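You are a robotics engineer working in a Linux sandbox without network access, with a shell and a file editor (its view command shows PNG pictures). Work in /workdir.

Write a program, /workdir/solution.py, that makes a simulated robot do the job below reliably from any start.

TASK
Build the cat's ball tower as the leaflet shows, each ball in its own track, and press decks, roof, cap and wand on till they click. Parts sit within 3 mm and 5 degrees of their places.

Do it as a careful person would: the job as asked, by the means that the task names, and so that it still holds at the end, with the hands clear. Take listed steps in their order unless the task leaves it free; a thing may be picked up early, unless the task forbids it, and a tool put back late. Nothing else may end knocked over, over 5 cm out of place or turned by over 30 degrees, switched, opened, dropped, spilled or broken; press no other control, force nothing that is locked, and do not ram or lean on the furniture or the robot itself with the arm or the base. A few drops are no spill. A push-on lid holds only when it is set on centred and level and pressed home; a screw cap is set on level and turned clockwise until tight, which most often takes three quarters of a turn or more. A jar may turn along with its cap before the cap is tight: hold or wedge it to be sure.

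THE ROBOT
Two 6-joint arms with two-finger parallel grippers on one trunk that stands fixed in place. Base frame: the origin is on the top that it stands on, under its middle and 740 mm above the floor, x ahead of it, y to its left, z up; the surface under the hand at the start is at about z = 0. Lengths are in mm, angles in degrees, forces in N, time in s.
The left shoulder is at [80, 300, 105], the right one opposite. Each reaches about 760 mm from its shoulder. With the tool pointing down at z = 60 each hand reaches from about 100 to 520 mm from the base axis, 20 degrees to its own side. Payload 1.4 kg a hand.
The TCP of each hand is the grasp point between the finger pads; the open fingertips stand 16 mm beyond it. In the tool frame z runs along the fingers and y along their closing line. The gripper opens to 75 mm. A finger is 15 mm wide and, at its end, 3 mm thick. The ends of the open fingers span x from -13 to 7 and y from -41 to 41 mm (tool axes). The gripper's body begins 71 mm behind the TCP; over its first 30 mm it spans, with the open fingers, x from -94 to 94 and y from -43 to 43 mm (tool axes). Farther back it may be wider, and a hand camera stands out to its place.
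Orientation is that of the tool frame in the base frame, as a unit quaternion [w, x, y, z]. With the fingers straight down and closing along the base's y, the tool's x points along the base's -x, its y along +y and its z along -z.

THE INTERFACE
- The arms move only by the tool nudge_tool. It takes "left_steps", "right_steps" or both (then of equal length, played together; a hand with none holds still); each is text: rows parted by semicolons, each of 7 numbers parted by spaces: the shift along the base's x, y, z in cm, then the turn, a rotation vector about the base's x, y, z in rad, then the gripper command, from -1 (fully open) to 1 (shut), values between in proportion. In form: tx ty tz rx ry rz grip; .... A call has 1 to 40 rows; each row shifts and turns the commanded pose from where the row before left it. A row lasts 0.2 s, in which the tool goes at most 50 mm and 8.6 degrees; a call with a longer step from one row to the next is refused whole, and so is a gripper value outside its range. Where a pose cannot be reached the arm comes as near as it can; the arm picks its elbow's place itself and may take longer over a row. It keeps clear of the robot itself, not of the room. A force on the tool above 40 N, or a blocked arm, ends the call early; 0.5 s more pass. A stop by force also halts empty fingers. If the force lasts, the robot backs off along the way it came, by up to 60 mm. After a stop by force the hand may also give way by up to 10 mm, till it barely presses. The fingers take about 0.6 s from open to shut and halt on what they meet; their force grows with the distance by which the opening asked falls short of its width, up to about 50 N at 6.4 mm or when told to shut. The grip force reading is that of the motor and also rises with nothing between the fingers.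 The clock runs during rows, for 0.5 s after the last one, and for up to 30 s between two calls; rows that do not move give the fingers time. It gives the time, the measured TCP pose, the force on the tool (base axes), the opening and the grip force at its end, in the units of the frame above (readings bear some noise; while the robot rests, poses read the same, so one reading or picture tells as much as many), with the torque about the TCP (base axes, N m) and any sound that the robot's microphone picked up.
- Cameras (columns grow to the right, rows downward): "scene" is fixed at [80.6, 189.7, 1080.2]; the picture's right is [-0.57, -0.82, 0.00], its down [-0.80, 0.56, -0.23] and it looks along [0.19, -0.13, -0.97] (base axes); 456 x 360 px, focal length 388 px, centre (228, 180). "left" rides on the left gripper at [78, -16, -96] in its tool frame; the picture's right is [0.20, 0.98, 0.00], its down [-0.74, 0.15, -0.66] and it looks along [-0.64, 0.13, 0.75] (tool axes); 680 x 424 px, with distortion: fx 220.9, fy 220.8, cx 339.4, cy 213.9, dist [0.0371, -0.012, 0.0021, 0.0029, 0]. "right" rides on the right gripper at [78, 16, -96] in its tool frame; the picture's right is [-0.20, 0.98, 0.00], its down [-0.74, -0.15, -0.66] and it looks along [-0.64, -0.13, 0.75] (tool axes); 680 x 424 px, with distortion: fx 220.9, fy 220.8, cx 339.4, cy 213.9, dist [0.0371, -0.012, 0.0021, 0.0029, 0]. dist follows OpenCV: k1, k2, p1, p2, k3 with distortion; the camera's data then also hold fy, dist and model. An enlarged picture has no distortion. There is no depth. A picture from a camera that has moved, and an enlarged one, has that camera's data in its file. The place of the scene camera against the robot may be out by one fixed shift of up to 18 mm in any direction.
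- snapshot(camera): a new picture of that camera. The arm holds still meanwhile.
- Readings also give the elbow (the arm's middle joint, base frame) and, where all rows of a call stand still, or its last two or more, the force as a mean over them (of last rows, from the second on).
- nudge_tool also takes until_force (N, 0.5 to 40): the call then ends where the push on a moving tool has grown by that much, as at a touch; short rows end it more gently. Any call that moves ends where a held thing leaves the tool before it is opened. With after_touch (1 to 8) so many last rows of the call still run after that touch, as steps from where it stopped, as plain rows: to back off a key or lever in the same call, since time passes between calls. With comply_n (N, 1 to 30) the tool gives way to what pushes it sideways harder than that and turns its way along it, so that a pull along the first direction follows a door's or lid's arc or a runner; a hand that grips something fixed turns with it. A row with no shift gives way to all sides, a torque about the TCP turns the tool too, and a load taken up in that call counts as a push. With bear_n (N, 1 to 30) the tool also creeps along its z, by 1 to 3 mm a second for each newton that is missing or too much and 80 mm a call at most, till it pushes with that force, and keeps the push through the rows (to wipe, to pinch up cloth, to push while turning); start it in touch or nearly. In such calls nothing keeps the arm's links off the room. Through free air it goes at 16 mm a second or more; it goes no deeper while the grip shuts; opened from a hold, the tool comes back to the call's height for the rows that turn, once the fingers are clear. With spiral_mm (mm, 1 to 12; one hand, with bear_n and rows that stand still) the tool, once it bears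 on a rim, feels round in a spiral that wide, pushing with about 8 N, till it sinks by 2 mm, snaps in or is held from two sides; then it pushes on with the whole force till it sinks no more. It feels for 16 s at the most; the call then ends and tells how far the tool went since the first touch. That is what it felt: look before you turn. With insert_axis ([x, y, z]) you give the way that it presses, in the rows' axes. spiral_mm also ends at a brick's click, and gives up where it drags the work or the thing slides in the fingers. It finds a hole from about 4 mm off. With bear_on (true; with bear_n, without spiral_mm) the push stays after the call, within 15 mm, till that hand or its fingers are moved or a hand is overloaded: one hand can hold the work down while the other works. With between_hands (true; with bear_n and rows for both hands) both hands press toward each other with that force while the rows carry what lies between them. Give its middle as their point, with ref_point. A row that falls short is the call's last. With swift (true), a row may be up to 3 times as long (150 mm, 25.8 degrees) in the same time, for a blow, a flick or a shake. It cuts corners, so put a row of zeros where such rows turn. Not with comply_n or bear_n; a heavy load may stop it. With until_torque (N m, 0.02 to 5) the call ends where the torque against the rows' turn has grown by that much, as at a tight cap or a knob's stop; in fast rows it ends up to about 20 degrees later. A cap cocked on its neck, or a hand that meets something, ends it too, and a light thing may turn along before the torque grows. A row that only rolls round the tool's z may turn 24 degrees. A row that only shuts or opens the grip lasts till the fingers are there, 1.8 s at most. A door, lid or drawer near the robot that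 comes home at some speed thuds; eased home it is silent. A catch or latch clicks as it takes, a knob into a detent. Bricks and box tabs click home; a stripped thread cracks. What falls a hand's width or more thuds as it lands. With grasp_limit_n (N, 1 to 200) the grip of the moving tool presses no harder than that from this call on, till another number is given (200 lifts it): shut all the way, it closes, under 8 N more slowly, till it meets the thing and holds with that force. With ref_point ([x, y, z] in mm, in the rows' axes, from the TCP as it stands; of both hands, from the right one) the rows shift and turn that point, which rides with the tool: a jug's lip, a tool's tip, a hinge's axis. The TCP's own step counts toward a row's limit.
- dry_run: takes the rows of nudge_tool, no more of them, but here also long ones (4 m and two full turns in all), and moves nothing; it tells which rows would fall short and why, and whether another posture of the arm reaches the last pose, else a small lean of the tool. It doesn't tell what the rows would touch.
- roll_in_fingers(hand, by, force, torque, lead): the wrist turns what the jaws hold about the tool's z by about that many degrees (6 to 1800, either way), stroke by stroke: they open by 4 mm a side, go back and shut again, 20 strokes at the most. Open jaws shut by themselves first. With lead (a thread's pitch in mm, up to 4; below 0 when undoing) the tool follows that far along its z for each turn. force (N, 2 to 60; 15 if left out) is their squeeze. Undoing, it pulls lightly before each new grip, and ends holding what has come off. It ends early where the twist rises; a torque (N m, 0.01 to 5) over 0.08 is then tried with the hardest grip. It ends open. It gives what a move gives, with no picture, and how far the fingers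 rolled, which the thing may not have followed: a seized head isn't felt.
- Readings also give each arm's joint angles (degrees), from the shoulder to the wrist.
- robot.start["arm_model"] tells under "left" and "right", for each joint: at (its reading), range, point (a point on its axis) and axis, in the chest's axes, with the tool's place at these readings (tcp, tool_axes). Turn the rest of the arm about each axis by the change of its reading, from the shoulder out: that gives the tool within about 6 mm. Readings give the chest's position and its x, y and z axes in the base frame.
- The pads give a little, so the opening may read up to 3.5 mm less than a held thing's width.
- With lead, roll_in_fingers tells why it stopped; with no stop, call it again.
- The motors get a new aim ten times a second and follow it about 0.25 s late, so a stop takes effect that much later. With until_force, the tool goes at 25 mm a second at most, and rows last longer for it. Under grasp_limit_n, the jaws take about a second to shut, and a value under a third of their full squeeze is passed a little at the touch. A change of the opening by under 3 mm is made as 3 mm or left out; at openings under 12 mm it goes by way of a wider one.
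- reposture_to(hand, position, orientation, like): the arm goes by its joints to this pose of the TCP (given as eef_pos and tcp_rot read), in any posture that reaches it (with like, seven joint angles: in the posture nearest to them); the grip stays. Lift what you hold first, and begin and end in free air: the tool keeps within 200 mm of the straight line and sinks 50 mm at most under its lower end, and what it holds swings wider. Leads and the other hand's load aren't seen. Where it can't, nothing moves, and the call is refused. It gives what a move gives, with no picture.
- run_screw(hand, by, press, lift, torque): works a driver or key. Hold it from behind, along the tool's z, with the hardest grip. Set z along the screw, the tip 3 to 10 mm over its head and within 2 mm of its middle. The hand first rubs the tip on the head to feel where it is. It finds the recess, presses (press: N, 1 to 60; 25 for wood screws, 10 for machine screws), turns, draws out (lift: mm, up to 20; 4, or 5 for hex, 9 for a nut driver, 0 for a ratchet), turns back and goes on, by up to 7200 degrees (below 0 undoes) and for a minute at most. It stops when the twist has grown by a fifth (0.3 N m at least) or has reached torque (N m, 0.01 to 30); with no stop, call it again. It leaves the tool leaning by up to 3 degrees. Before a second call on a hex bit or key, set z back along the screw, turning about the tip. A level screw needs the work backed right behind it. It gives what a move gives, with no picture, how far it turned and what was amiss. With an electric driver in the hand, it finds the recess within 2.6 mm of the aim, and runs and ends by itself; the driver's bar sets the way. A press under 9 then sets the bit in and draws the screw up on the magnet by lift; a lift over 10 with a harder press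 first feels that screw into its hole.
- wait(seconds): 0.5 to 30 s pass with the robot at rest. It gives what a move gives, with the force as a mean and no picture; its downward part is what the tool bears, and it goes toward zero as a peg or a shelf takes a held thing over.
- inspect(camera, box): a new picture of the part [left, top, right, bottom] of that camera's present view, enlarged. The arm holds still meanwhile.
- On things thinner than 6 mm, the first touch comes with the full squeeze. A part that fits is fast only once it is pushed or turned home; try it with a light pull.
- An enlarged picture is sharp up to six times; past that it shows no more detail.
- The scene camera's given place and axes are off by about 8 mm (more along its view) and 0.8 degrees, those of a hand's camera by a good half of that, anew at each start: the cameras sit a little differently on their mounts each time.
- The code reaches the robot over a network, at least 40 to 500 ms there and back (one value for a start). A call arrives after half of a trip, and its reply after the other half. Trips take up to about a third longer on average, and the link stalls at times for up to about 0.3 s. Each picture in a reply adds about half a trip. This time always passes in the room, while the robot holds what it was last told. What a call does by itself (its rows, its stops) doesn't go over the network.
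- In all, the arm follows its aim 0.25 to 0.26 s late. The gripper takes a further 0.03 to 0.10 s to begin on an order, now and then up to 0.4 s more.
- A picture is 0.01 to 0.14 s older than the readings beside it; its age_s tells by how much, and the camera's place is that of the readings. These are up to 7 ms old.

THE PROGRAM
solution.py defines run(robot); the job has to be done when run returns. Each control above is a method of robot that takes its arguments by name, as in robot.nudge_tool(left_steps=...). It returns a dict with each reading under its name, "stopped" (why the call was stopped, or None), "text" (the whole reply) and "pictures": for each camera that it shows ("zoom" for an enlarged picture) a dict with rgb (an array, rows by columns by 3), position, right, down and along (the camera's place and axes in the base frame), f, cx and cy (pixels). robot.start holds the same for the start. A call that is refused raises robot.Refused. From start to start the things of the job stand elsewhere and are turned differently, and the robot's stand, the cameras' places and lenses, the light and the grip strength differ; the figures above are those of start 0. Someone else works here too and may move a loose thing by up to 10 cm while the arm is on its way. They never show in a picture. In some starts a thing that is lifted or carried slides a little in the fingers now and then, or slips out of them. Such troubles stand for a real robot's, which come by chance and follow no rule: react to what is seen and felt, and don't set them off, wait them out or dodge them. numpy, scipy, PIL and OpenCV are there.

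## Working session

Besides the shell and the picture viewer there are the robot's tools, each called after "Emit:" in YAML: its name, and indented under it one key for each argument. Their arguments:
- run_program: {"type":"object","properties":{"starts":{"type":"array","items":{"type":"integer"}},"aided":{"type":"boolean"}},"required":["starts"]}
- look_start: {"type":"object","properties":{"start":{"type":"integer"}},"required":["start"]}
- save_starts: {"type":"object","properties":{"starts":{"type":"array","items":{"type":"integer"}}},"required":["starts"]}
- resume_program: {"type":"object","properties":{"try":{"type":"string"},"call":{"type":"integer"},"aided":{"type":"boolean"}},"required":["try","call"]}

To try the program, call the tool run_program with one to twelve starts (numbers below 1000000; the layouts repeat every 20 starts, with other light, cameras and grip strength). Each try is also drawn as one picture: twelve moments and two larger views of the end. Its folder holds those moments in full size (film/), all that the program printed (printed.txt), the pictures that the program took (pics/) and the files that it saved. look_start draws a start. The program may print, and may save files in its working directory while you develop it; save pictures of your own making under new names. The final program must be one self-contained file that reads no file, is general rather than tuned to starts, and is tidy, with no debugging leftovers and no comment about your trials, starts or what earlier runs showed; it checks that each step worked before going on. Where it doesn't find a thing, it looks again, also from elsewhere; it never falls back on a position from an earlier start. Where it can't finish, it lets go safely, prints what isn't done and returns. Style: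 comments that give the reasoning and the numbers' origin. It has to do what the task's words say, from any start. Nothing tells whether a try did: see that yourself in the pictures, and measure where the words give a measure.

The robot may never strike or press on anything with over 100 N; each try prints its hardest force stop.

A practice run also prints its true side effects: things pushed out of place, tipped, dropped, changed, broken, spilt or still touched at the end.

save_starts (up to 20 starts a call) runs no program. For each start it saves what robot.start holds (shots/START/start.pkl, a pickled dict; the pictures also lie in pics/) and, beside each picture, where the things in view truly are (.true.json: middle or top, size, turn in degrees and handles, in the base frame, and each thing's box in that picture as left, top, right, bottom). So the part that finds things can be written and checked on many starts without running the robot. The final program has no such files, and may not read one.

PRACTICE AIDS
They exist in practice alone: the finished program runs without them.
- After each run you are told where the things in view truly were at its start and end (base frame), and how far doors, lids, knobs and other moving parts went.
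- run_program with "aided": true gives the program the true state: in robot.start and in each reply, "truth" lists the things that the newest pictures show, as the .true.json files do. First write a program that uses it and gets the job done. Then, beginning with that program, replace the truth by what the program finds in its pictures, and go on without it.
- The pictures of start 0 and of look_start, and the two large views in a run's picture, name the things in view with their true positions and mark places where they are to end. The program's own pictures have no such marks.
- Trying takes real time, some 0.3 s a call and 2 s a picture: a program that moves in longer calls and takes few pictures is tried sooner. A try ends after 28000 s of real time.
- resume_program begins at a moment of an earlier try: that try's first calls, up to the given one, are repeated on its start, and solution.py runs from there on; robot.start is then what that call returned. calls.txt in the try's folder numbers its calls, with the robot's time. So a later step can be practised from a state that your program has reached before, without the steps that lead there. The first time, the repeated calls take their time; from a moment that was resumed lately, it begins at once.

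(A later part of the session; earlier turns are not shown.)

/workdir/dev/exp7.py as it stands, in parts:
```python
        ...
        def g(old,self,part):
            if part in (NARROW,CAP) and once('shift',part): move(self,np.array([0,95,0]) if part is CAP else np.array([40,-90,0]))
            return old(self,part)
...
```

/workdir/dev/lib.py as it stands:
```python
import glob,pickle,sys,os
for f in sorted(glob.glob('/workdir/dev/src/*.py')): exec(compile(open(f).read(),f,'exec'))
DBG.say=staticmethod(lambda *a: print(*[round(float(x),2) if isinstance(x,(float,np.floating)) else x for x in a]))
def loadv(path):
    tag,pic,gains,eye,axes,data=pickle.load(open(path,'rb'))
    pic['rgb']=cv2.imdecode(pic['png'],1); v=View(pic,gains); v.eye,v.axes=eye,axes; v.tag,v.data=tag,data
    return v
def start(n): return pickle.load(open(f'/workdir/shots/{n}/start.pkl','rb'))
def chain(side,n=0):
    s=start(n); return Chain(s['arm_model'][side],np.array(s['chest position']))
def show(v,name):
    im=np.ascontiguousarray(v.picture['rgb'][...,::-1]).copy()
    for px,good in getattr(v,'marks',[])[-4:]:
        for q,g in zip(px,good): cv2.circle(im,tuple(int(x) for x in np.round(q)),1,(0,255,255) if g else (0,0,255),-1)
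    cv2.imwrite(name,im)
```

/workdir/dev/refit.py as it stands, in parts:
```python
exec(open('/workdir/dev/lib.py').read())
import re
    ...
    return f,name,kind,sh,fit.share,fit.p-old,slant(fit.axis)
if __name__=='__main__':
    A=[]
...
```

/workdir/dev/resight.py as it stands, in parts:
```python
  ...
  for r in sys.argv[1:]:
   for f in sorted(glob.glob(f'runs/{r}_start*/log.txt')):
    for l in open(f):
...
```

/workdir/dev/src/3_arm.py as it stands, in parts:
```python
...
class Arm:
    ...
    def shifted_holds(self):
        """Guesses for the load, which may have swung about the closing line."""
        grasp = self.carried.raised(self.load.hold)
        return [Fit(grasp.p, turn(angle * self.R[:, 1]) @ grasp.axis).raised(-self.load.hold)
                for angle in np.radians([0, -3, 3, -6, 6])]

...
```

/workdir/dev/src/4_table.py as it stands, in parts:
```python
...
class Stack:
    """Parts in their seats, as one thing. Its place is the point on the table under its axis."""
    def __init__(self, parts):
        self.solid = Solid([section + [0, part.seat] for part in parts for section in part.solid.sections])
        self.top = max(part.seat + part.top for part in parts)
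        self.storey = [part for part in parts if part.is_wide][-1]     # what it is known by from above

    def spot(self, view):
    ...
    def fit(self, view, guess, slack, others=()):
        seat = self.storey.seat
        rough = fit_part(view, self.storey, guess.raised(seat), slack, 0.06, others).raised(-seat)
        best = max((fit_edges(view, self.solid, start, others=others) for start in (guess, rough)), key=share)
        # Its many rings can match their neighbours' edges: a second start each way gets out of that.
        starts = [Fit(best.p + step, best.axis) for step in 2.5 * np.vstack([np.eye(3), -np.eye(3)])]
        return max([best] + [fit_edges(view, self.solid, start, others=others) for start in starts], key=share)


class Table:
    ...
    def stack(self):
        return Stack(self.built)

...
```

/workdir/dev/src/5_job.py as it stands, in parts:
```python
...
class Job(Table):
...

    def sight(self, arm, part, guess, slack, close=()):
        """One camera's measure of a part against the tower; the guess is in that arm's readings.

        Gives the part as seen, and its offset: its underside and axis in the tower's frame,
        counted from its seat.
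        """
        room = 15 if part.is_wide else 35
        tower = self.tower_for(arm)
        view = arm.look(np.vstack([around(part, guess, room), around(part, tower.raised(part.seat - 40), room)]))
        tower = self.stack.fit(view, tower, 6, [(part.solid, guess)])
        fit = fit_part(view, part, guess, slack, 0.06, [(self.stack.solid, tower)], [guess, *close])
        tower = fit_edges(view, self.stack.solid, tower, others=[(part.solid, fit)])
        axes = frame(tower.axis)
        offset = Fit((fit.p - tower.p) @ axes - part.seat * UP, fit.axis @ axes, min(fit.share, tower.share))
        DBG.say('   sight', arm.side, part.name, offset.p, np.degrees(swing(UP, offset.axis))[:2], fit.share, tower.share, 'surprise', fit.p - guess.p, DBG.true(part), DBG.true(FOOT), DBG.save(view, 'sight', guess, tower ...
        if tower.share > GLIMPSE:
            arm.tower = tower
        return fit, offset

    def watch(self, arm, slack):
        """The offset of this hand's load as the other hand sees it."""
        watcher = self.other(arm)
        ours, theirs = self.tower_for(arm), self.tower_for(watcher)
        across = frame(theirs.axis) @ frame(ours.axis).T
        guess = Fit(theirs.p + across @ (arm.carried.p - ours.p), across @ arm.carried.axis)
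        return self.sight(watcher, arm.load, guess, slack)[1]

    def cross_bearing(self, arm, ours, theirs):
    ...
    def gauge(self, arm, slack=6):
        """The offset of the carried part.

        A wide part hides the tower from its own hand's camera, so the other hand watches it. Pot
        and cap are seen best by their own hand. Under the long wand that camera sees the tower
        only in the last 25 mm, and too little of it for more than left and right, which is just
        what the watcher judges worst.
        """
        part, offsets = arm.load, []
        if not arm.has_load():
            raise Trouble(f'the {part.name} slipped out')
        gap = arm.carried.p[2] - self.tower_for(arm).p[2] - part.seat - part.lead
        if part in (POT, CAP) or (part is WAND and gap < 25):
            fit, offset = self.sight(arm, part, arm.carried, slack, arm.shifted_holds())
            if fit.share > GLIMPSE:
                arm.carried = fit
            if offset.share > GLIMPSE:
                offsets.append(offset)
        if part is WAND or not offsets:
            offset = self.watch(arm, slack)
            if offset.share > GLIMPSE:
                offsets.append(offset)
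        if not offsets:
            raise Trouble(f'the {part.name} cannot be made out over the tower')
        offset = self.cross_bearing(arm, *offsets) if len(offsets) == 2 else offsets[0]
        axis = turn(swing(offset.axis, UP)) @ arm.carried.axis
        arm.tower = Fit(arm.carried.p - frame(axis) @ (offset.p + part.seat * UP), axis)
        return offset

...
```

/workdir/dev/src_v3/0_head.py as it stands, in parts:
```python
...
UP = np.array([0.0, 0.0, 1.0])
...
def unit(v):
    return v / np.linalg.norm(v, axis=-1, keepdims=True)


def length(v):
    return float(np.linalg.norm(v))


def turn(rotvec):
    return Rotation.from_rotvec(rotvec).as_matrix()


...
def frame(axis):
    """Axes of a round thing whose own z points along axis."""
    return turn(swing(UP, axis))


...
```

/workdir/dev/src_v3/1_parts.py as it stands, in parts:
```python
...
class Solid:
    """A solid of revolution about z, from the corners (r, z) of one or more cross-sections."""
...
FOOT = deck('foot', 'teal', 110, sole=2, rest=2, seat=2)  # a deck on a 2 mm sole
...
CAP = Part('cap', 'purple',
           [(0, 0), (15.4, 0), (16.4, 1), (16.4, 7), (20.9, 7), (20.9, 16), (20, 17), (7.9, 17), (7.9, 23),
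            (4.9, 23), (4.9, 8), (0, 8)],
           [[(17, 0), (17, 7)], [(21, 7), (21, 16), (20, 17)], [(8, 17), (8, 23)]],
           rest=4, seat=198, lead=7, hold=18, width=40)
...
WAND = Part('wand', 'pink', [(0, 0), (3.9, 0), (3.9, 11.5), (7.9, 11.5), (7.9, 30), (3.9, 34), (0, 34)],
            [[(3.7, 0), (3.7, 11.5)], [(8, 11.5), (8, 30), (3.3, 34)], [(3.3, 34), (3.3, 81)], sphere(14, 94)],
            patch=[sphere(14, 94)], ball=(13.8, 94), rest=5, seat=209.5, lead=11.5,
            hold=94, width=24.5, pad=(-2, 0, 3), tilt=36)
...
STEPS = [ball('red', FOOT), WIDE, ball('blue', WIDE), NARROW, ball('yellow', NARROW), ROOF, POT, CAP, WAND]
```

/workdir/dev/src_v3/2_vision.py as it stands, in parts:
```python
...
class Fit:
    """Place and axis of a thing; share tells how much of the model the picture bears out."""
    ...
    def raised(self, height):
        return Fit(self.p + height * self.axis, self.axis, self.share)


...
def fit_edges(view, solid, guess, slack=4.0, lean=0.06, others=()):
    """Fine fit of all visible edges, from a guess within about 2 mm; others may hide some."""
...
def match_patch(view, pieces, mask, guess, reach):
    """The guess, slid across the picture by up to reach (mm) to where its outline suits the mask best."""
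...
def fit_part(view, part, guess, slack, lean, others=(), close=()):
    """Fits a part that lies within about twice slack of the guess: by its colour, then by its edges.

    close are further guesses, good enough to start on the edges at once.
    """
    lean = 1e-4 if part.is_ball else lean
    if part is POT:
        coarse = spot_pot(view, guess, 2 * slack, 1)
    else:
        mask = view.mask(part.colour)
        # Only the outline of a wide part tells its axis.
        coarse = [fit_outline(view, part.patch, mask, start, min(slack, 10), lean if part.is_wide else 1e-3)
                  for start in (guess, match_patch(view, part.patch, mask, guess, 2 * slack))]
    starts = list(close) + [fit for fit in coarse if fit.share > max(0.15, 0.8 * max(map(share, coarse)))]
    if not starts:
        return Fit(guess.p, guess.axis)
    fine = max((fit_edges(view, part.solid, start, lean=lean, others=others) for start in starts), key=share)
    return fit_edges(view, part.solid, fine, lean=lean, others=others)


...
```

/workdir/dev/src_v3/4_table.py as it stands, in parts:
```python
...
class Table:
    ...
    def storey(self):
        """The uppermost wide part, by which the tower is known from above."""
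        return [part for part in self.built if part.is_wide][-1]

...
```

```bash
cd /workdir; cat > dev/wandtest.py <<'E'
exec(open('/workdir/dev/lib.py').read())
import re,collections
from multiprocessing import Pool
cv2.setNumThreads(1)
np.set_printoptions(precision=2)
ST=Stack([FOOT]+STEPS[:-1])
SLEEVE=Solid(WAND.solid.sections)
def work(a):
    f,side,true,k=a; rng=np.random.default_rng(k)
    v=loadv(f); g,tw=Fit(*v.data[0]),Fit(*v.data[1]); out={}
    if side=='left':
        ax=frame(tw.axis); P=tw.p+ax@true; line=unit(P-v.eye)
        d=np.clip(rng.normal(0,6,3),-13,13); g=Fit(P+d,turn(rng.normal(0,.025,3))@tw.axis); oth=[(ST.solid,tw)]
        def err(fit): e=fit.p-P; return [length(e-(e@line)*line),e@line,fit.share]
        out['old']=err(fit_part(v,WAND,g,15,.06,oth,[g]))
        across=unit(np.cross(UP,line)); up=np.cross(line,across)
        starts=[Fit(g.p+i*across+j*up,g.axis) for i in range(-15,16,5) for j in range(-15,16,5)]
        for nm,sol in (('grid',WAND.solid),('sleeve',SLEEVE)):
            b=max((fit_edges(v,sol,s,lean=.015,others=oth) for s in starts),key=share); out[nm]=err(fit_edges(v,sol,b,lean=.015,others=oth))
    else:
        w=fit_part(v,WAND,g,6,.06,[(ST.solid,tw)],[g]); b=unit(v.axes[:,2]*[1,1,0]); across=np.cross(UP,b)
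        T=w.p-true; d=across*np.clip(rng.normal(0,6),-14,14)+rng.normal(0,1,3); G=Fit(T+d,UP); oth=[(WAND.solid,w)]
        def err(t): e=t.raised(221).p-(T+221*UP); return [abs(e@across),e@b,t.share]
        out['own old']=err(ST.fit(v,G,6,oth))
        r=fit_part(v,CAP,G.raised(CAP.seat),10,.01,oth); out['own cap']=err(r.raised(-CAP.seat))
        r=r.raised(-CAP.seat); out['own cap+stack']=err(max((ST.fit(v,s,6,oth) for s in (G,r)),key=share))
    return f,out
if __name__=='__main__':
  A=[]
  for r in sys.argv[1:]:
   for f in sorted(glob.glob(f'runs/{r}_start*/log.txt')):
    n=collections.Counter()
    for l in open(f):
        m=re.match(r'\s+sight (left|right) wand \[(.*?)\] \[(.*?)\] (\S+) (\S+) surprise \[.*?\] TRUE \[(.*?)\] (\S+) tilt (\d+) TRUE \[(.*?)\].*\[v(\d+)\]',l)
        if not m: continue
        side=m[1]; t=np.array(m[6].split(','),float); z=float(m[7]); T=np.array(m[9].split(','),float)
        if int(m[8])>(1 if side=='right' else 2) or z<221 or (side=='right' and z>240) or n[side]>=2: continue
        n[side]+=1; A.append((f.replace('log.txt',f'v/{int(m[10]):03d}.pkl'),side,np.r_[t-T,z],len(A)))
  D=collections.defaultdict(list)
  with Pool(2) as P:
    for f,o in P.map(work,A):
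        for k,e in o.items(): D[k].append((f,e))
  for k in D:
    E=np.array([e for f,e in D[k]]); print(k,len(E),'err pct50/80/95',np.percentile(E[:,0],[50,80,95]),'bad',(E[:,0]>3.5).sum(),'depth sd',E[:,1].std().round(1),'share good',np.percentile(E[E[:,0]<=3.5,2],[5,50]),'share bad',E[E[:,0]>3.5,2])
  pickle.dump(D,open('/tmp/wt.pkl','wb'))
E
time python3 dev/wandtest.py 018 019 020 021 022
```

```text
old 62 err pct50/80/95 [1.56 2.16 8.42] bad 6 depth sd 6.9 share good [0.77 0.81] share bad [0.57 0.5  0.64 0.64 0.5  0.83]
grid 62 err pct50/80/95 [ 1.58 10.13 27.43] bad 14 depth sd 5.7 share good [0.76 0.82] share bad [0.86 0.82 0.71 0.84 0.73 0.81 0.85 0.76 0.85 0.97 0.5  0.81 0.86 0.43]
sleeve 62 err pct50/80/95 [ 1.56  2.32 16.73] bad 8 depth sd 7.8 share good [0.94 0.98] share bad [0.98 0.95 0.9  0.91 0.41 0.87 0.89 0.49]
own old 61 err pct50/80/95 [0.46 0.91 3.11] bad 3 depth sd 2.1 share good [0.84 0.92] share bad [0.51 0.59 0.57]
own cap 61 err pct50/80/95 [0.4  0.79 1.11] bad 0 depth sd 1.0 share good [0.86 0.9 ] share bad []
own cap+stack 61 err pct50/80/95 [0.39 0.8  1.14] bad 0 depth sd 0.9 share good [0.87 0.92] share bad []
real	0m47.511s
user	1m29.972s
sys	0m0.561s
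```

```bash
cd /workdir; python3 - <<'E'
s=open('dev/wandtest.py').read()
a=s.index("        across=unit(np.cross(UP,line))"); b=s.index("    else:")
s=s[:a]+'''        out['old lean']=err(fit_part(v,WAND,g,15,.015,oth,[g]))
        val=v.hsv[...,2]
        for nm,thr in (('d.18',.18),('d.25',.25),('rel',.33*np.percentile(val,90))):
            m=match_patch(v,WAND.hull[:2],(val<thr).astype(np.uint8),g,22)
            out[nm]=err(fit_part(v,WAND,g,15,.015,oth,[g,m]))
            out[nm+' only']=err(fit_edges(v,WAND.solid,fit_edges(v,WAND.solid,m,lean=.015,others=oth),lean=.015,others=oth))
'''+s[b:]
s=s.replace("if int(m[8])>","if side=='right' or int(m[8])>").replace("n[side]>=2","n[side]>=4")
open('dev/wandtest2.py','w').write(s)
E
time python3 dev/wandtest2.py 018 019 020 021 022
```

```text
old 117 err pct50/80/95 [1.21 1.88 6.33] bad 7 depth sd 5.1 share good [0.76 0.81] share bad [0.65 0.6  0.7  0.66 0.44 0.82 0.63]
old lean 117 err pct50/80/95 [1.13 1.73 6.12] bad 7 depth sd 4.7 share good [0.76 0.81] share bad [0.62 0.55 0.53 0.66 0.45 0.84 0.64]
d.18 117 err pct50/80/95 [1.11 1.69 2.12] bad 2 depth sd 4.8 share good [0.75 0.81] share bad [0.45 0.84]
d.18 only 117 err pct50/80/95 [1.21 1.79 3.43] bad 6 depth sd 5.6 share good [0.74 0.81] share bad [0.9  0.55 0.77 0.78 0.47 0.55]
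d.25 117 err pct50/80/95 [1.12 1.67 2.12] bad 2 depth sd 4.9 share good [0.75 0.81] share bad [0.45 0.84]
d.25 only 117 err pct50/80/95 [1.12 1.71 2.26] bad 2 depth sd 4.2 share good [0.75 0.81] share bad [0.26 0.36]
rel 117 err pct50/80/95 [1.12 1.67 2.12] bad 2 depth sd 4.9 share good [0.75 0.81] share bad [0.45 0.84]
rel only 117 err pct50/80/95 [1.14 1.71 2.26] bad 2 depth sd 4.7 share good [0.75 0.81] share bad [0.26 0.26]
real	0m20.662s
user	0m39.492s
sys	0m0.549s
```

```bash
cd /workdir; python3 - <<'E'
def sub(f,a,b,n=1):
    s=open(f).read(); assert s.count(a)==n,(f,a,s.count(a)); open(f,'w').write(s.replace(a,b))
f='dev/src/4_table.py'
sub(f,'''        self.storey = [part for part in parts if part.is_wide][-1]     # what it is known by from above
''','''        # It is known by the colour of its uppermost storey, or by the cap if little else is in view.
        self.storey = [part for part in parts if part.is_wide][-1]
        self.marks = [(self.storey, 0.06)] + [(part, 0.01) for part in parts if part is CAP]
''')
sub(f,'''        seat = self.storey.seat
        rough = fit_part(view, self.storey, guess.raised(seat), slack, 0.06, others).raised(-seat)
        best = max((fit_edges(view, self.solid, start, others=others) for start in (guess, rough)), key=share)
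''','''        starts = [guess] + [fit_part(view, part, guess.raised(part.seat), slack, lean, others).raised(-part.seat)
                            for part, lean in self.marks]
        best = max((fit_edges(view, self.solid, start, others=others) for start in starts), key=share)
''')
f='dev/src/2_vision.py'
sub(f,'''    starts = list(close) + [fit for fit in coarse if fit.share > max(0.15, 0.8 * max(map(share, coarse)))]
''','''    starts = list(close) + [fit for fit in coarse if fit.share > max(0.15, 0.8 * max(map(share, coarse)))]
    if part is WAND:
        # A finger may hide its ball; its black pin and sleeve also tell where it is.
        starts.append(match_patch(view, WAND.hull[:2], view.hsv[..., 2] < 0.25, guess, 2 * slack))
''')
f='dev/src/5_job.py'
sub(f,"def sight(self, arm, part, guess, slack, close=()):","def sight(self, arm, part, guess, slack, lean=0.06, close=()):")
sub(f,"self.stack.fit(view, tower, 6, [(part.solid, guess)])","self.stack.fit(view, tower, 10, [(part.solid, guess)])")
sub(f,"fit_part(view, part, guess, slack, 0.06, [(self.stack.solid, tower)], [guess, *close])","fit_part(view, part, guess, slack, lean, [(self.stack.solid, tower)], [guess, *close])")
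sub(f,"        return self.sight(watcher, arm.load, guess, slack)[1]\n","""        # The watcher sees only the wand's short sleeve well, which tells its axis worse than the readings do.
        return self.sight(watcher, arm.load, guess, slack, 0.015 if arm.load is WAND else 0.06)[1]
""")
sub(f,"slack, arm.shifted_holds())","slack, close=arm.shifted_holds())")
E
python3 dev/build.py dev
```

```text
(no output)
```

Emit:
run_program:
  starts: [48,44,55,54,45,49,51,52,53,58,43,40]
  aided: true

```text
start 48: the program ran to its end; ended at 542 s after 294 calls; force stops 0; side effects: none; picture: runs/023_start48/film.png
truly, at the start (base frame, mm): ball tower foot middle [379.0, 62.0, 30.0], turned -86.0 degrees; track ball middle [282.0, 390.0, 22.0], turned -90.0 degrees; track ball middle [282.0, 320.0, 22.0], turned -90.0 degrees; track ball middle [282.0, 250.0, 22.0], turned -90.0 degrees; catnip pot middle [272.0, -137.0, 28.0], turned -99.0 degrees; wide deck middle [435.0, 320.0, 33.0], turned -90.0 degrees; narrow deck middle [447.0, -230.0, 33.0], turned -99.0 degrees; tower roof middle [293.0, -270.0, 24.0], turned -99.0 degrees; vented cap middle [343.0, -148.0, 16.0], turned -99.0 degrees; teaser wand middle [484.0, -346.0, 59.0], turned -99.0 degrees; parts tray middle [390.0, 320.0, 7.0], turned -90.0 degrees; parts tray middle [379.0, -240.0, 9.0], turned -99.0 degrees; leaflet middle [667.0, 355.0, 133.0], turned -89.0 degrees; orange t-shirt middle [673.0, -41.0, 32.0], its own corners (two of the hem, then the upper outer ends) [[594.0, -45.0, 1.0], [666.0, -37.0, 1.0], [722.0, -139.0, 1.0], [618.0, 36.0, 1.0]], the middle of its top edge [757.0, -64.0, 5.0], 21% lying open
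truly, at the end (base frame, mm): ball tower foot middle [379.0, 62.0, 30.0], turned -86.0 degrees; track ball middle [308.0, 115.0, 24.0], turned -149.0 degrees; track ball middle [320.0, 105.0, 70.0], turned -132.0 degrees; track ball middle [333.0, 96.0, 116.0], turned -115.0 degrees; catnip pot middle [380.0, 62.0, 181.0], turned -89.0 degrees; wide deck middle [379.0, 62.0, 77.0], turned -130.0 degrees; narrow deck middle [379.0, 62.0, 123.0], turned -60.0 degrees; tower roof middle [379.0, 62.0, 160.0], turned -58.0 degrees; vented cap middle [380.0, 62.0, 210.0], turned -117.0 degrees; teaser wand middle [380.0, 62.0, 264.0], turned -44.0 degrees; parts tray middle [390.0, 320.0, 7.0], turned -90.0 degrees; parts tray middle [379.0, -240.0, 9.0], turned -99.0 degrees; leaflet middle [667.0, 355.0, 133.0], turned -89.0 degrees

start 44: the program ran to its end; ended at 676 s after 369 calls; force stops 0; side effects: none; picture: runs/023_start44/film.png
truly, at the start (base frame, mm): ball tower foot middle [367.0, 42.0, 30.0], turned -91.0 degrees; track ball middle [279.0, 369.0, 22.0], turned -88.0 degrees; track ball middle [281.0, 299.0, 22.0], turned -88.0 degrees; track ball middle [283.0, 229.0, 22.0], turned -88.0 degrees; catnip pot middle [286.0, -157.0, 28.0], turned -84.0 degrees; wide deck middle [434.0, 304.0, 33.0], turned -88.0 degrees; narrow deck middle [480.0, -202.0, 33.0], turned -84.0 degrees; tower roof middle [341.0, -280.0, 24.0], turned -84.0 degrees; vented cap middle [358.0, -149.0, 16.0], turned -84.0 degrees; teaser wand middle [545.0, -304.0, 59.0], turned -84.0 degrees; parts tray middle [389.0, 303.0, 7.0], turned -88.0 degrees; parts tray middle [416.0, -229.0, 9.0], turned -84.0 degrees; leaflet middle [664.0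, 298.0, 133.0], turned -89.0 degrees; orange t-shirt middle [673.0, -41.0, 32.0], its own corners (two of the hem, then the upper outer ends) [[594.0, -45.0, 1.0], [666.0, -37.0, 1.0], [722.0, -139.0, 1.0], [618.0, 36.0, 1.0]], the middle of its top edge [757.0, -64.0, 5.0], 21% lying open
truly, at the end (base frame, mm): ball tower foot middle [367.0, 42.0, 30.0], turned -91.0 degrees; track ball middle [298.0, 98.0, 24.0], turned -145.0 degrees; track ball middle [310.0, 88.0, 70.0], turned -127.0 degrees; track ball middle [323.0, 80.0, 116.0], turned -109.0 degrees; catnip pot middle [367.0, 43.0, 181.0], turned -72.0 degrees; wide deck middle [367.0, 42.0, 77.0], turned -130.0 degrees; narrow deck middle [367.0, 42.0, 123.0], turned -48.0 degrees; tower roof middle [367.0, 42.0, 160.0], turned -35.0 degrees; vented cap middle [367.0, 43.0, 210.0], turned -118.0 degrees; teaser wand middle [367.0, 43.0, 264.0], turned -31.0 degrees; parts tray middle [389.0, 303.0, 7.0], turned -88.0 degrees; parts tray middle [416.0, -229.0, 9.0], turned -84.0 degrees; leaflet middle [664.0, 298.0, 133.0], turned -89.0 degrees
Trouble with the wand: the wand caught on the rim.

start 55: the program ran to its end; ended at 552 s after 302 calls; force stops 0; side effects: none; picture: runs/023_start55/film.png
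truly, at the start (base frame, mm): ball tower foot middle [326.0, 60.0, 30.0], turned -89.0 degrees; track ball middle [231.0, 406.0, 22.0], turned -90.0 degrees; track ball middle [232.0, 336.0, 22.0], turned -90.0 degrees; track ball middle [232.0, 266.0, 22.0], turned -90.0 degrees; catnip pot middle [211.0, -115.0, 28.0], turned -89.0 degrees; wide deck middle [385.0, 336.0, 33.0], turned -90.0 degrees; narrow deck middle [400.0, -178.0, 33.0], turned -89.0 degrees; tower roof middle [255.0, -243.0, 24.0], turned -89.0 degrees; vented cap middle [283.0, -115.0, 16.0], turned -89.0 degrees; teaser wand middle [455.0, -286.0, 59.0], turned -89.0 degrees; parts tray middle [340.0, 336.0, 7.0], turned -90.0 degrees; parts tray middle [334.0, -199.0, 9.0], turned -89.0 degrees; leaflet middle [623.0, 356.0, 133.0], turned -90.0 degrees; orange t-shirt middle [623.0, -41.0, 32.0], its own corners (two of the hem, then the upper outer ends) [[544.0, -45.0, 1.0], [616.0, -37.0, 1.0], [672.0, -139.0, 1.0], [568.0, 36.0, 1.0]], the middle of its top edge [707.0, -64.0, 5.0], 21% lying open
truly, at the end (base frame, mm): ball tower foot middle [326.0, 60.0, 30.0], turned -89.0 degrees; track ball middle [258.0, 117.0, 24.0], turned -133.0 degrees; track ball middle [269.0, 108.0, 70.0], turned 176.0 degrees; track ball middle [282.0, 98.0, 116.0], turned -81.0 degrees; catnip pot middle [326.0, 60.0, 181.0], turned -87.0 degrees; wide deck middle [326.0, 60.0, 77.0], turned -138.0 degrees; narrow deck middle [326.0, 60.0, 123.0], turned -55.0 degrees; tower roof middle [326.0, 60.0, 160.0], turned -82.0 degrees; vented cap middle [326.0, 60.0, 210.0], turned -114.0 degrees; teaser wand middle [326.0, 60.0, 264.0], turned -38.0 degrees; parts tray middle [340.0, 336.0, 7.0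], turned -90.0 degrees; parts tray middle [334.0, -199.0, 9.0], turned -89.0 degrees; leaflet middle [623.0, 356.0, 133.0], turned -90.0 degrees

start 54: the program ran to its end; ended at 696 s after 308 calls; force stops 0; side effects: none; picture: runs/023_start54/film.png
truly, at the start (base frame, mm): ball tower foot middle [380.0, -150.0, 30.0], turned -90.0 degrees; track ball middle [282.0, 186.0, 22.0], turned -93.0 degrees; track ball middle [279.0, 116.0, 22.0], turned -93.0 degrees; track ball middle [275.0, 46.0, 22.0], turned -93.0 degrees; catnip pot middle [258.0, -327.0, 28.0], turned -89.0 degrees; wide deck middle [431.0, 109.0, 33.0], turned -93.0 degrees; narrow deck middle [447.0, -389.0, 33.0], turned -89.0 degrees; tower roof middle [302.0, -454.0, 24.0], turned -89.0 degrees; vented cap middle [330.0, -326.0, 16.0], turned -89.0 degrees; teaser wand middle [503.0, -497.0, 59.0], turned -89.0 degrees; parts tray middle [386.0, 111.0, 7.0], turned -93.0 degrees; leaflet middle [660.0, 140.0, 133.0], turned -90.0 degrees; parts tray middle [381.0, -410.0, 9.0], turned -89.0 degrees
truly, at the end (base frame, mm): ball tower foot middle [380.0, -150.0, 30.0], turned -90.0 degrees; track ball middle [326.0, -80.0, 24.0], turned -120.0 degrees; track ball middle [334.0, -97.0, 70.0], turned -122.0 degrees; track ball middle [345.0, -103.0, 116.0], turned -96.0 degrees; catnip pot middle [380.0, -150.0, 181.0], turned -17.0 degrees; wide deck middle [380.0, -150.0, 77.0], turned -121.0 degrees; narrow deck middle [380.0, -150.0, 123.0], turned -49.0 degrees; tower roof middle [380.0, -150.0, 160.0], turned -29.0 degrees; vented cap middle [380.0, -150.0, 210.0], turned -140.0 degrees; teaser wand middle [380.0, -150.0, 264.0], turned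 -40.0 degrees; parts tray middle [382.0, -410.0, 9.0], turned -89.0 degrees; parts tray middle [386.0, 111.0, 7.0], turned -93.0 degrees; orange t-shirt middle [673.0, -241.0, 32.0], its own corners (two of the hem, then the upper outer ends) [[594.0, -245.0, 1.0], [666.0, -237.0, 1.0], [722.0, -339.0, 1.0], [618.0, -164.0, 1.0]], the middle of its top edge [757.0, -264.0, 5.0], 21% lying open; leaflet middle [660.0, 140.0, 133.0], turned -90.0 degrees

start 45: the program ran to its end; ended at 585 s after 305 calls; force stops 0; side effects: none; picture: runs/023_start45/film.png
truly, at the start (base frame, mm): ball tower foot middle [326.0, 6.0, 30.0], turned -83.0 degrees; track ball middle [232.0, 340.0, 22.0], turned -90.0 degrees; track ball middle [232.0, 270.0, 22.0], turned -90.0 degrees; track ball middle [232.0, 200.0, 22.0], turned -90.0 degrees; catnip pot middle [207.0, -220.0, 28.0], turned -81.0 degrees; wide deck middle [385.0, 270.0, 33.0], turned -90.0 degrees; narrow deck middle [403.0, -254.0, 33.0], turned -81.0 degrees; tower roof middle [269.0, -340.0, 24.0], turned -81.0 degrees; vented cap middle [278.0, -209.0, 16.0], turned -81.0 degrees; teaser wand middle [473.0, -352.0, 59.0], turned -81.0 degrees; parts tray middle [340.0, 270.0, 7.0], turned -90.0 degrees; parts tray middle [341.0, -285.0, 9.0], turned -81.0 degrees; leaflet middle [620.0, 284.0, 133.0], turned -90.0 degrees; orange t-shirt middle [623.0, -91.0, 32.0], its own corners (two of the hem, then the upper outer ends) [[544.0, -95.0, 1.0], [616.0, -87.0, 1.0], [672.0, -189.0, 1.0], [568.0, -14.0, 1.0]], the middle of its top edge [707.0, -114.0, 5.0], 21% lying open
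truly, at the end (base frame, mm): ball tower foot middle [326.0, 6.0, 30.0], turned -83.0 degrees; track ball middle [266.0, 71.0, 24.0], turned -112.0 degrees; track ball middle [276.0, 60.0, 70.0], turned -88.0 degrees; track ball middle [287.0, 48.0, 116.0], turned -108.0 degrees; catnip pot middle [326.0, 6.0, 181.0], turned -12.0 degrees; wide deck middle [326.0, 6.0, 77.0], turned -133.0 degrees; narrow deck middle [326.0, 6.0, 123.0], turned -38.0 degrees; tower roof middle [326.0, 6.0, 160.0], turned 9.0 degrees; vented cap middle [326.0, 6.0, 210.0], turned -117.0 degrees; teaser wand middle [326.0, 6.0, 264.0], turned -25.0 degrees; parts tray middle [341.0, -285.0, 9.0], turned -81.0 degrees; parts tray middle [340.0, 270.0, 7.0], turned -90.0 degrees; leaflet middle [620.0, 284.0, 133.0], turned -90.0 degrees

start 49: the program ran to its end; ended at 599 s after 312 calls; force stops 0; side effects: none; picture: runs/023_start49/film.png
truly, at the start (base frame, mm): ball tower foot middle [379.0, -87.0, 30.0], turned -85.0 degrees; track ball middle [282.0, 240.0, 22.0], turned -90.0 degrees; track ball middle [282.0, 170.0, 22.0], turned -90.0 degrees; track ball middle [282.0, 100.0, 22.0], turned -90.0 degrees; catnip pot middle [252.0, -318.0, 28.0], turned -78.0 degrees; wide deck middle [435.0, 170.0, 33.0], turned -90.0 degrees; narrow deck middle [450.0, -344.0, 33.0], turned -78.0 degrees; tower roof middle [319.0, -435.0, 24.0], turned -78.0 degrees; vented cap middle [323.0, -303.0, 16.0], turned -78.0 degrees; teaser wand middle [524.0, -439.0, 59.0], turned -78.0 degrees; parts tray middle [389.0, -377.0, 9.0], turned -78.0 degrees; parts tray middle [390.0, 170.0, 7.0], turned -90.0 degrees; leaflet middle [669.0, 212.0, 133.0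], turned -92.0 degrees; orange t-shirt middle [673.0, -191.0, 32.0], its own corners (two of the hem, then the upper outer ends) [[594.0, -195.0, 1.0], [666.0, -187.0, 1.0], [722.0, -289.0, 1.0], [618.0, -114.0, 1.0]], the middle of its top edge [757.0, -214.0, 5.0], 21% lying open
truly, at the end (base frame, mm): ball tower foot middle [379.0, -87.0, 30.0], turned -85.0 degrees; track ball middle [319.0, -23.0, 24.0], turned -117.0 degrees; track ball middle [327.0, -34.0, 70.0], turned -112.0 degrees; track ball middle [340.0, -45.0, 116.0], turned -100.0 degrees; catnip pot middle [379.0, -87.0, 181.0], turned 0.0 degrees; wide deck middle [379.0, -87.0, 77.0], turned -122.0 degrees; narrow deck middle [379.0, -87.0, 123.0], turned -36.0 degrees; tower roof middle [379.0, -87.0, 160.0], turned -30.0 degrees; vented cap middle [379.0, -87.0, 210.0], turned 17.0 degrees; teaser wand middle [379.0, -87.0, 264.0], turned -31.0 degrees; parts tray middle [389.0, -377.0, 9.0], turned -78.0 degrees; parts tray middle [390.0, 170.0, 7.0], turned -90.0 degrees; leaflet middle [669.0, 212.0, 133.0], turned -92.0 degrees
Trouble with the roof: the roof is not where it was.

start 51: the program ran to its end; ended at 546 s after 311 calls; force stops 0; side effects: none; picture: runs/023_start51/film.png
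truly, at the start (base frame, mm): ball tower foot middle [359.0, -67.0, 30.0], turned 85.0 degrees; track ball middle [282.0, 290.0, 22.0], turned -90.0 degrees; track ball middle [282.0, 220.0, 22.0], turned -90.0 degrees; track ball middle [282.0, 150.0, 22.0], turned -90.0 degrees; catnip pot middle [268.0, -247.0, 28.0], turned -92.0 degrees; wide deck middle [435.0, 220.0, 33.0], turned -90.0 degrees; narrow deck middle [453.0, -319.0, 33.0], turned -92.0 degrees; tower roof middle [305.0, -376.0, 24.0], turned -92.0 degrees; vented cap middle [340.0, -249.0, 16.0], turned -92.0 degrees; parts tray middle [387.0, -336.0, 9.0], turned -92.0 degrees; parts tray middle [390.0, 220.0, 7.0], turned -90.0 degrees; leaflet middle [663.0, 247.0, 133.0], turned -92.0 degrees; orange t-shirt middle [673.0, -141.0, 32.0], its own corners (two of the hem, then the upper outer ends) [[594.0, -145.0, 1.0], [666.0, -137.0, 1.0], [722.0, -239.0, 1.0], [618.0, -64.0, 1.0]], the middle of its top edge [757.0, -164.0, 5.0], 21% lying open
truly, at the end (base frame, mm): ball tower foot middle [359.0, -67.0, 30.0], turned 85.0 degrees; track ball middle [306.0, 3.0, 24.0], turned -129.0 degrees; track ball middle [315.0, -7.0, 70.0], turned -121.0 degrees; track ball middle [323.0, -21.0, 116.0], turned -107.0 degrees; catnip pot middle [359.0, -66.0, 181.0], turned -41.0 degrees; wide deck middle [359.0, -67.0, 77.0], turned -129.0 degrees; narrow deck middle [359.0, -67.0, 123.0], turned -51.0 degrees; tower roof middle [359.0, -67.0, 160.0], turned -41.0 degrees; vented cap middle [359.0, -66.0, 210.0], turned -127.0 degrees; teaser wand middle [359.0, -66.0, 264.0], turned -36.0 degrees; parts tray middle [387.0, -336.0, 9.0], turned -92.0 degrees; parts tray middle [390.0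, 220.0, 7.0], turned -90.0 degrees; leaflet middle [663.0, 247.0, 133.0], turned -92.0 degrees
Trouble with the roof: the roof is not where it was.

start 52: the program ran to its end; ended at 567 s after 316 calls; force stops 0; side effects: none; picture: runs/023_start52/film.png
truly, at the start (base frame, mm): ball tower foot middle [344.0, 0.0, 30.0], turned 87.0 degrees; track ball middle [282.0, 340.0, 22.0], turned -90.0 degrees; track ball middle [282.0, 270.0, 22.0], turned -90.0 degrees; catnip pot middle [252.0, -213.0, 28.0], turned -86.0 degrees; wide deck middle [435.0, 270.0, 33.0], turned -90.0 degrees; narrow deck middle [444.0, -265.0, 33.0], turned -86.0 degrees; tower roof middle [303.0, -338.0, 24.0], turned -86.0 degrees; vented cap middle [324.0, -208.0, 16.0], turned -86.0 degrees; teaser wand middle [506.0, -369.0, 59.0], turned -86.0 degrees; parts tray middle [390.0, 270.0, 7.0], turned -90.0 degrees; parts tray middle [380.0, -290.0, 9.0], turned -86.0 degrees; leaflet middle [660.0, 290.0, 133.0], turned -90.0 degrees; orange t-shirt middle [673.0, -91.0, 32.0], its own corners (two of the hem, then the upper outer ends) [[594.0, -95.0, 1.0], [666.0, -87.0, 1.0], [722.0, -189.0, 1.0], [618.0, -14.0, 1.0]], the middle of its top edge [757.0, -114.0, 5.0], 21% lying open
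truly, at the end (base frame, mm): ball tower foot middle [344.0, 0.0, 30.0], turned 87.0 degrees; track ball middle [280.0, 61.0, 24.0], turned -147.0 degrees; track ball middle [290.0, 52.0, 70.0], turned -130.0 degrees; track ball middle [301.0, 42.0, 116.0], turned -113.0 degrees; catnip pot middle [344.0, 0.0, 181.0], turned -34.0 degrees; wide deck middle [344.0, 0.0, 77.0], turned -133.0 degrees; narrow deck middle [344.0, 0.0, 123.0], turned -43.0 degrees; tower roof middle [344.0, 0.0, 160.0], turned -29.0 degrees; vented cap middle [344.0, 0.0, 210.0], turned -119.0 degrees; teaser wand middle [344.0, 0.0, 264.0], turned -25.0 degrees; parts tray middle [380.0, -290.0, 9.0], turned -86.0 degrees; parts tray middle [390.0, 270.0, 7.0], turned -90.0 degrees; leaflet middle [660.0, 290.0, 133.0], turned -90.0 degrees

start 53: the program ran to its end; ended at 632 s after 299 calls; force stops 0; side effects: none; picture: runs/023_start53/film.png
truly, at the start (base frame, mm): ball tower foot middle [375.0, -91.0, 30.0], turned -93.0 degrees; track ball middle [282.0, 240.0, 22.0], turned -90.0 degrees; track ball middle [282.0, 170.0, 22.0], turned -90.0 degrees; track ball middle [282.0, 100.0, 22.0], turned -90.0 degrees; catnip pot middle [272.0, -270.0, 28.0], turned -94.0 degrees; wide deck middle [435.0, 170.0, 33.0], turned -90.0 degrees; narrow deck middle [455.0, -348.0, 33.0], turned -94.0 degrees; tower roof middle [305.0, -401.0, 24.0], turned -94.0 degrees; vented cap middle [344.0, -275.0, 16.0], turned -94.0 degrees; teaser wand middle [502.0, -459.0, 59.0], turned -94.0 degrees; parts tray middle [388.0, -363.0, 9.0], turned -94.0 degrees; parts tray middle [390.0, 170.0, 7.0], turned -90.0 degrees; leaflet middle [665.0, 217.0, 133.0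], turned -91.0 degrees; orange t-shirt middle [673.0, -191.0, 32.0], its own corners (two of the hem, then the upper outer ends) [[594.0, -195.0, 1.0], [666.0, -187.0, 1.0], [722.0, -289.0, 1.0], [618.0, -114.0, 1.0]], the middle of its top edge [757.0, -214.0, 5.0], 21% lying open
truly, at the end (base frame, mm): ball tower foot middle [375.0, -91.0, 30.0], turned -93.0 degrees; track ball middle [324.0, -19.0, 24.0], turned -116.0 degrees; track ball middle [333.0, -32.0, 70.0], turned -111.0 degrees; track ball middle [342.0, -44.0, 116.0], turned -100.0 degrees; catnip pot middle [375.0, -91.0, 181.0], turned -40.0 degrees; wide deck middle [375.0, -91.0, 77.0], turned -121.0 degrees; narrow deck middle [375.0, -91.0, 123.0], turned -53.0 degrees; tower roof middle [375.0, -91.0, 160.0], turned -42.0 degrees; vented cap middle [375.0, -91.0, 210.0], turned -133.0 degrees; teaser wand middle [375.0, -91.0, 264.0], turned -40.0 degrees; parts tray middle [388.0, -363.0, 9.0], turned -94.0 degrees; parts tray middle [390.0, 170.0, 7.0], turned -90.0 degrees; leaflet middle [665.0, 217.0, 133.0], turned -91.0 degrees

start 58: the program ran to its end; ended at 535 s after 305 calls; force stops 0; side effects: none; picture: runs/023_start58/film.png
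truly, at the start (base frame, mm): ball tower foot middle [377.0, -141.0, 30.0], turned -92.0 degrees; track ball middle [282.0, 190.0, 22.0], turned -90.0 degrees; track ball middle [282.0, 50.0, 22.0], turned -90.0 degrees; catnip pot middle [259.0, -410.0, 28.0], turned -70.0 degrees; wide deck middle [435.0, 120.0, 33.0], turned -90.0 degrees; narrow deck middle [458.0, -405.0, 33.0], turned -70.0 degrees; tower roof middle [343.0, -515.0, 24.0], turned -70.0 degrees; vented cap middle [327.0, -384.0, 16.0], turned -70.0 degrees; teaser wand middle [546.0, -487.0, 59.0], turned -70.0 degrees; parts tray middle [390.0, 120.0, 7.0], turned -90.0 degrees; leaflet middle [660.0, 140.0, 133.0], turned -90.0 degrees; parts tray middle [403.0, -447.0, 9.0], turned -70.0 degrees
truly, at the end (base frame, mm): ball tower foot middle [377.0, -141.0, 30.0], turned -92.0 degrees; track ball middle [326.0, -70.0, 24.0], turned -117.0 degrees; track ball middle [335.0, -83.0, 70.0], turned -104.0 degrees; track ball middle [344.0, -94.0, 116.0], turned -95.0 degrees; catnip pot middle [377.0, -141.0, 181.0], turned -14.0 degrees; wide deck middle [377.0, -141.0, 77.0], turned -119.0 degrees; narrow deck middle [377.0, -141.0, 123.0], turned -26.0 degrees; tower roof middle [377.0, -141.0, 160.0], turned -4.0 degrees; vented cap middle [377.0, -141.0, 210.0], turned 10.0 degrees; teaser wand middle [377.0, -141.0, 264.0], turned -24.0 degrees; parts tray middle [403.0, -447.0, 9.0], turned -70.0 degrees; parts tray middle [390.0, 120.0, 7.0], turned -90.0 degrees; orange t-shirt middle [673.0, -241.0, 32.0], its own corners (two of the hem, then the upper outer ends) [[594.0, -245.0, 1.0], [666.0, -237.0, 1.0], [722.0, -339.0, 1.0], [618.0, -164.0, 1.0]], the middle of its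 top edge [757.0, -264.0, 5.0], 21% lying open; leaflet middle [660.0, 140.0, 133.0], turned -90.0 degrees

start 43: the program ran to its end; ended at 663 s after 334 calls; force stops 0; side effects: none; picture: runs/023_start43/film.png
truly, at the start (base frame, mm): ball tower foot middle [325.0, -99.0, 30.0], turned -85.0 degrees; track ball middle [232.0, 240.0, 22.0], turned -90.0 degrees; track ball middle [232.0, 170.0, 22.0], turned -90.0 degrees; track ball middle [232.0, 100.0, 22.0], turned -90.0 degrees; catnip pot middle [235.0, -282.0, 28.0], turned -99.0 degrees; wide deck middle [385.0, 170.0, 33.0], turned -90.0 degrees; narrow deck middle [412.0, -374.0, 33.0], turned -99.0 degrees; tower roof middle [258.0, -414.0, 24.0], turned -99.0 degrees; vented cap middle [306.0, -292.0, 16.0], turned -99.0 degrees; teaser wand middle [449.0, -489.0, 59.0], turned -99.0 degrees; parts tray middle [343.0, -384.0, 9.0], turned -99.0 degrees; parts tray middle [340.0, 170.0, 7.0], turned -90.0 degrees; leaflet middle [617.0, 162.0, 133.0], turned -88.0 degrees; orange t-shirt middle [623.0, -191.0, 32.0], its own corners (two of the hem, then the upper outer ends) [[544.0, -195.0, 1.0], [616.0, -187.0, 1.0], [672.0, -289.0, 1.0], [568.0, -114.0, 1.0]], the middle of its top edge [707.0, -214.0, 5.0], 21% lying open
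truly, at the end (base frame, mm): ball tower foot middle [325.0, -99.0, 30.0], turned -85.0 degrees; track ball middle [277.0, -24.0, 24.0], turned -85.0 degrees; track ball middle [285.0, -37.0, 70.0], turned -108.0 degrees; track ball middle [293.0, -49.0, 116.0], turned -96.0 degrees; catnip pot middle [325.0, -99.0, 181.0], turned -16.0 degrees; wide deck middle [325.0, -99.0, 77.0], turned -125.0 degrees; narrow deck middle [325.0, -99.0, 123.0], turned -54.0 degrees; tower roof middle [325.0, -99.0, 160.0], turned -36.0 degrees; vented cap middle [325.0, -99.0, 210.0], turned -111.0 degrees; teaser wand middle [325.0, -99.0, 264.0], turned -39.0 degrees; parts tray middle [343.0, -384.0, 9.0], turned -99.0 degrees; parts tray middle [340.0, 170.0, 7.0], turned -90.0 degrees; leaflet middle [617.0, 162.0, 133.0], turned -88.0 degrees; orange t-shirt middle [623.0, -191.0, 32.0], its own corners (two of the hem, then the upper outer ends) [[544.0, -195.0, 1.0], [616.0, -187.0, 1.0], [672.0, -289.0, 1.0], [568.0, -114.0, 1.0]], the middle of its top edge [707.0, -214.0, 5.0], 21% lying open
Trouble with the catnip pot: the catnip pot is not where it was.
Trouble with the cap: the fingers missed the cap.

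start 40: the program ran to its end; ended at 679 s after 325 calls; force stops 0; side effects: none; picture: runs/023_start40/film.png
truly, at the start (base frame, mm): ball tower foot middle [365.0, -41.0, 30.0], turned -103.0 degrees; track ball middle [279.0, 303.0, 22.0], turned -90.0 degrees; track ball middle [279.0, 233.0, 22.0], turned -90.0 degrees; track ball middle [279.0, 163.0, 22.0], turned -90.0 degrees; catnip pot middle [257.0, -262.0, 28.0], turned -89.0 degrees; wide deck middle [432.0, 232.0, 33.0], turned -90.0 degrees; narrow deck middle [446.0, -323.0, 33.0], turned -89.0 degrees; tower roof middle [302.0, -389.0, 24.0], turned -89.0 degrees; vented cap middle [329.0, -260.0, 16.0], turned -89.0 degrees; parts tray middle [387.0, 232.0, 7.0], turned -90.0 degrees; parts tray middle [381.0, -344.0, 9.0], turned -89.0 degrees; leaflet middle [657.0, 228.0, 133.0], turned -90.0 degrees; orange t-shirt middle [673.0, -141.0, 32.0], its own corners (two of the hem, then the upper outer ends) [[594.0, -145.0, 1.0], [666.0, -137.0, 1.0], [722.0, -239.0, 1.0], [618.0, -64.0, 1.0]], the middle of its top edge [757.0, -164.0, 5.0], 21% lying open
truly, at the end (base frame, mm): ball tower foot middle [365.0, -41.0, 30.0], turned -103.0 degrees; track ball middle [306.0, 25.0, 24.0], turned -139.0 degrees; track ball middle [317.0, 14.0, 70.0], turned -120.0 degrees; track ball middle [326.0, 3.0, 116.0], turned -105.0 degrees; catnip pot middle [365.0, -40.0, 181.0], turned -10.0 degrees; wide deck middle [365.0, -41.0, 77.0], turned -129.0 degrees; narrow deck middle [365.0, -41.0, 123.0], turned -43.0 degrees; tower roof middle [365.0, -41.0, 160.0], turned -31.0 degrees; vented cap middle [365.0, -40.0, 210.0], turned -124.0 degrees; teaser wand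 middle [365.0, -40.0, 264.0], turned -34.0 degrees; parts tray middle [381.0, -344.0, 9.0], turned -89.0 degrees; parts tray middle [387.0, 232.0, 7.0], turned -90.0 degrees; leaflet middle [657.0, 228.0, 133.0], turned -90.0 degrees
Trouble with the wand: the wand caught on the rim.
```

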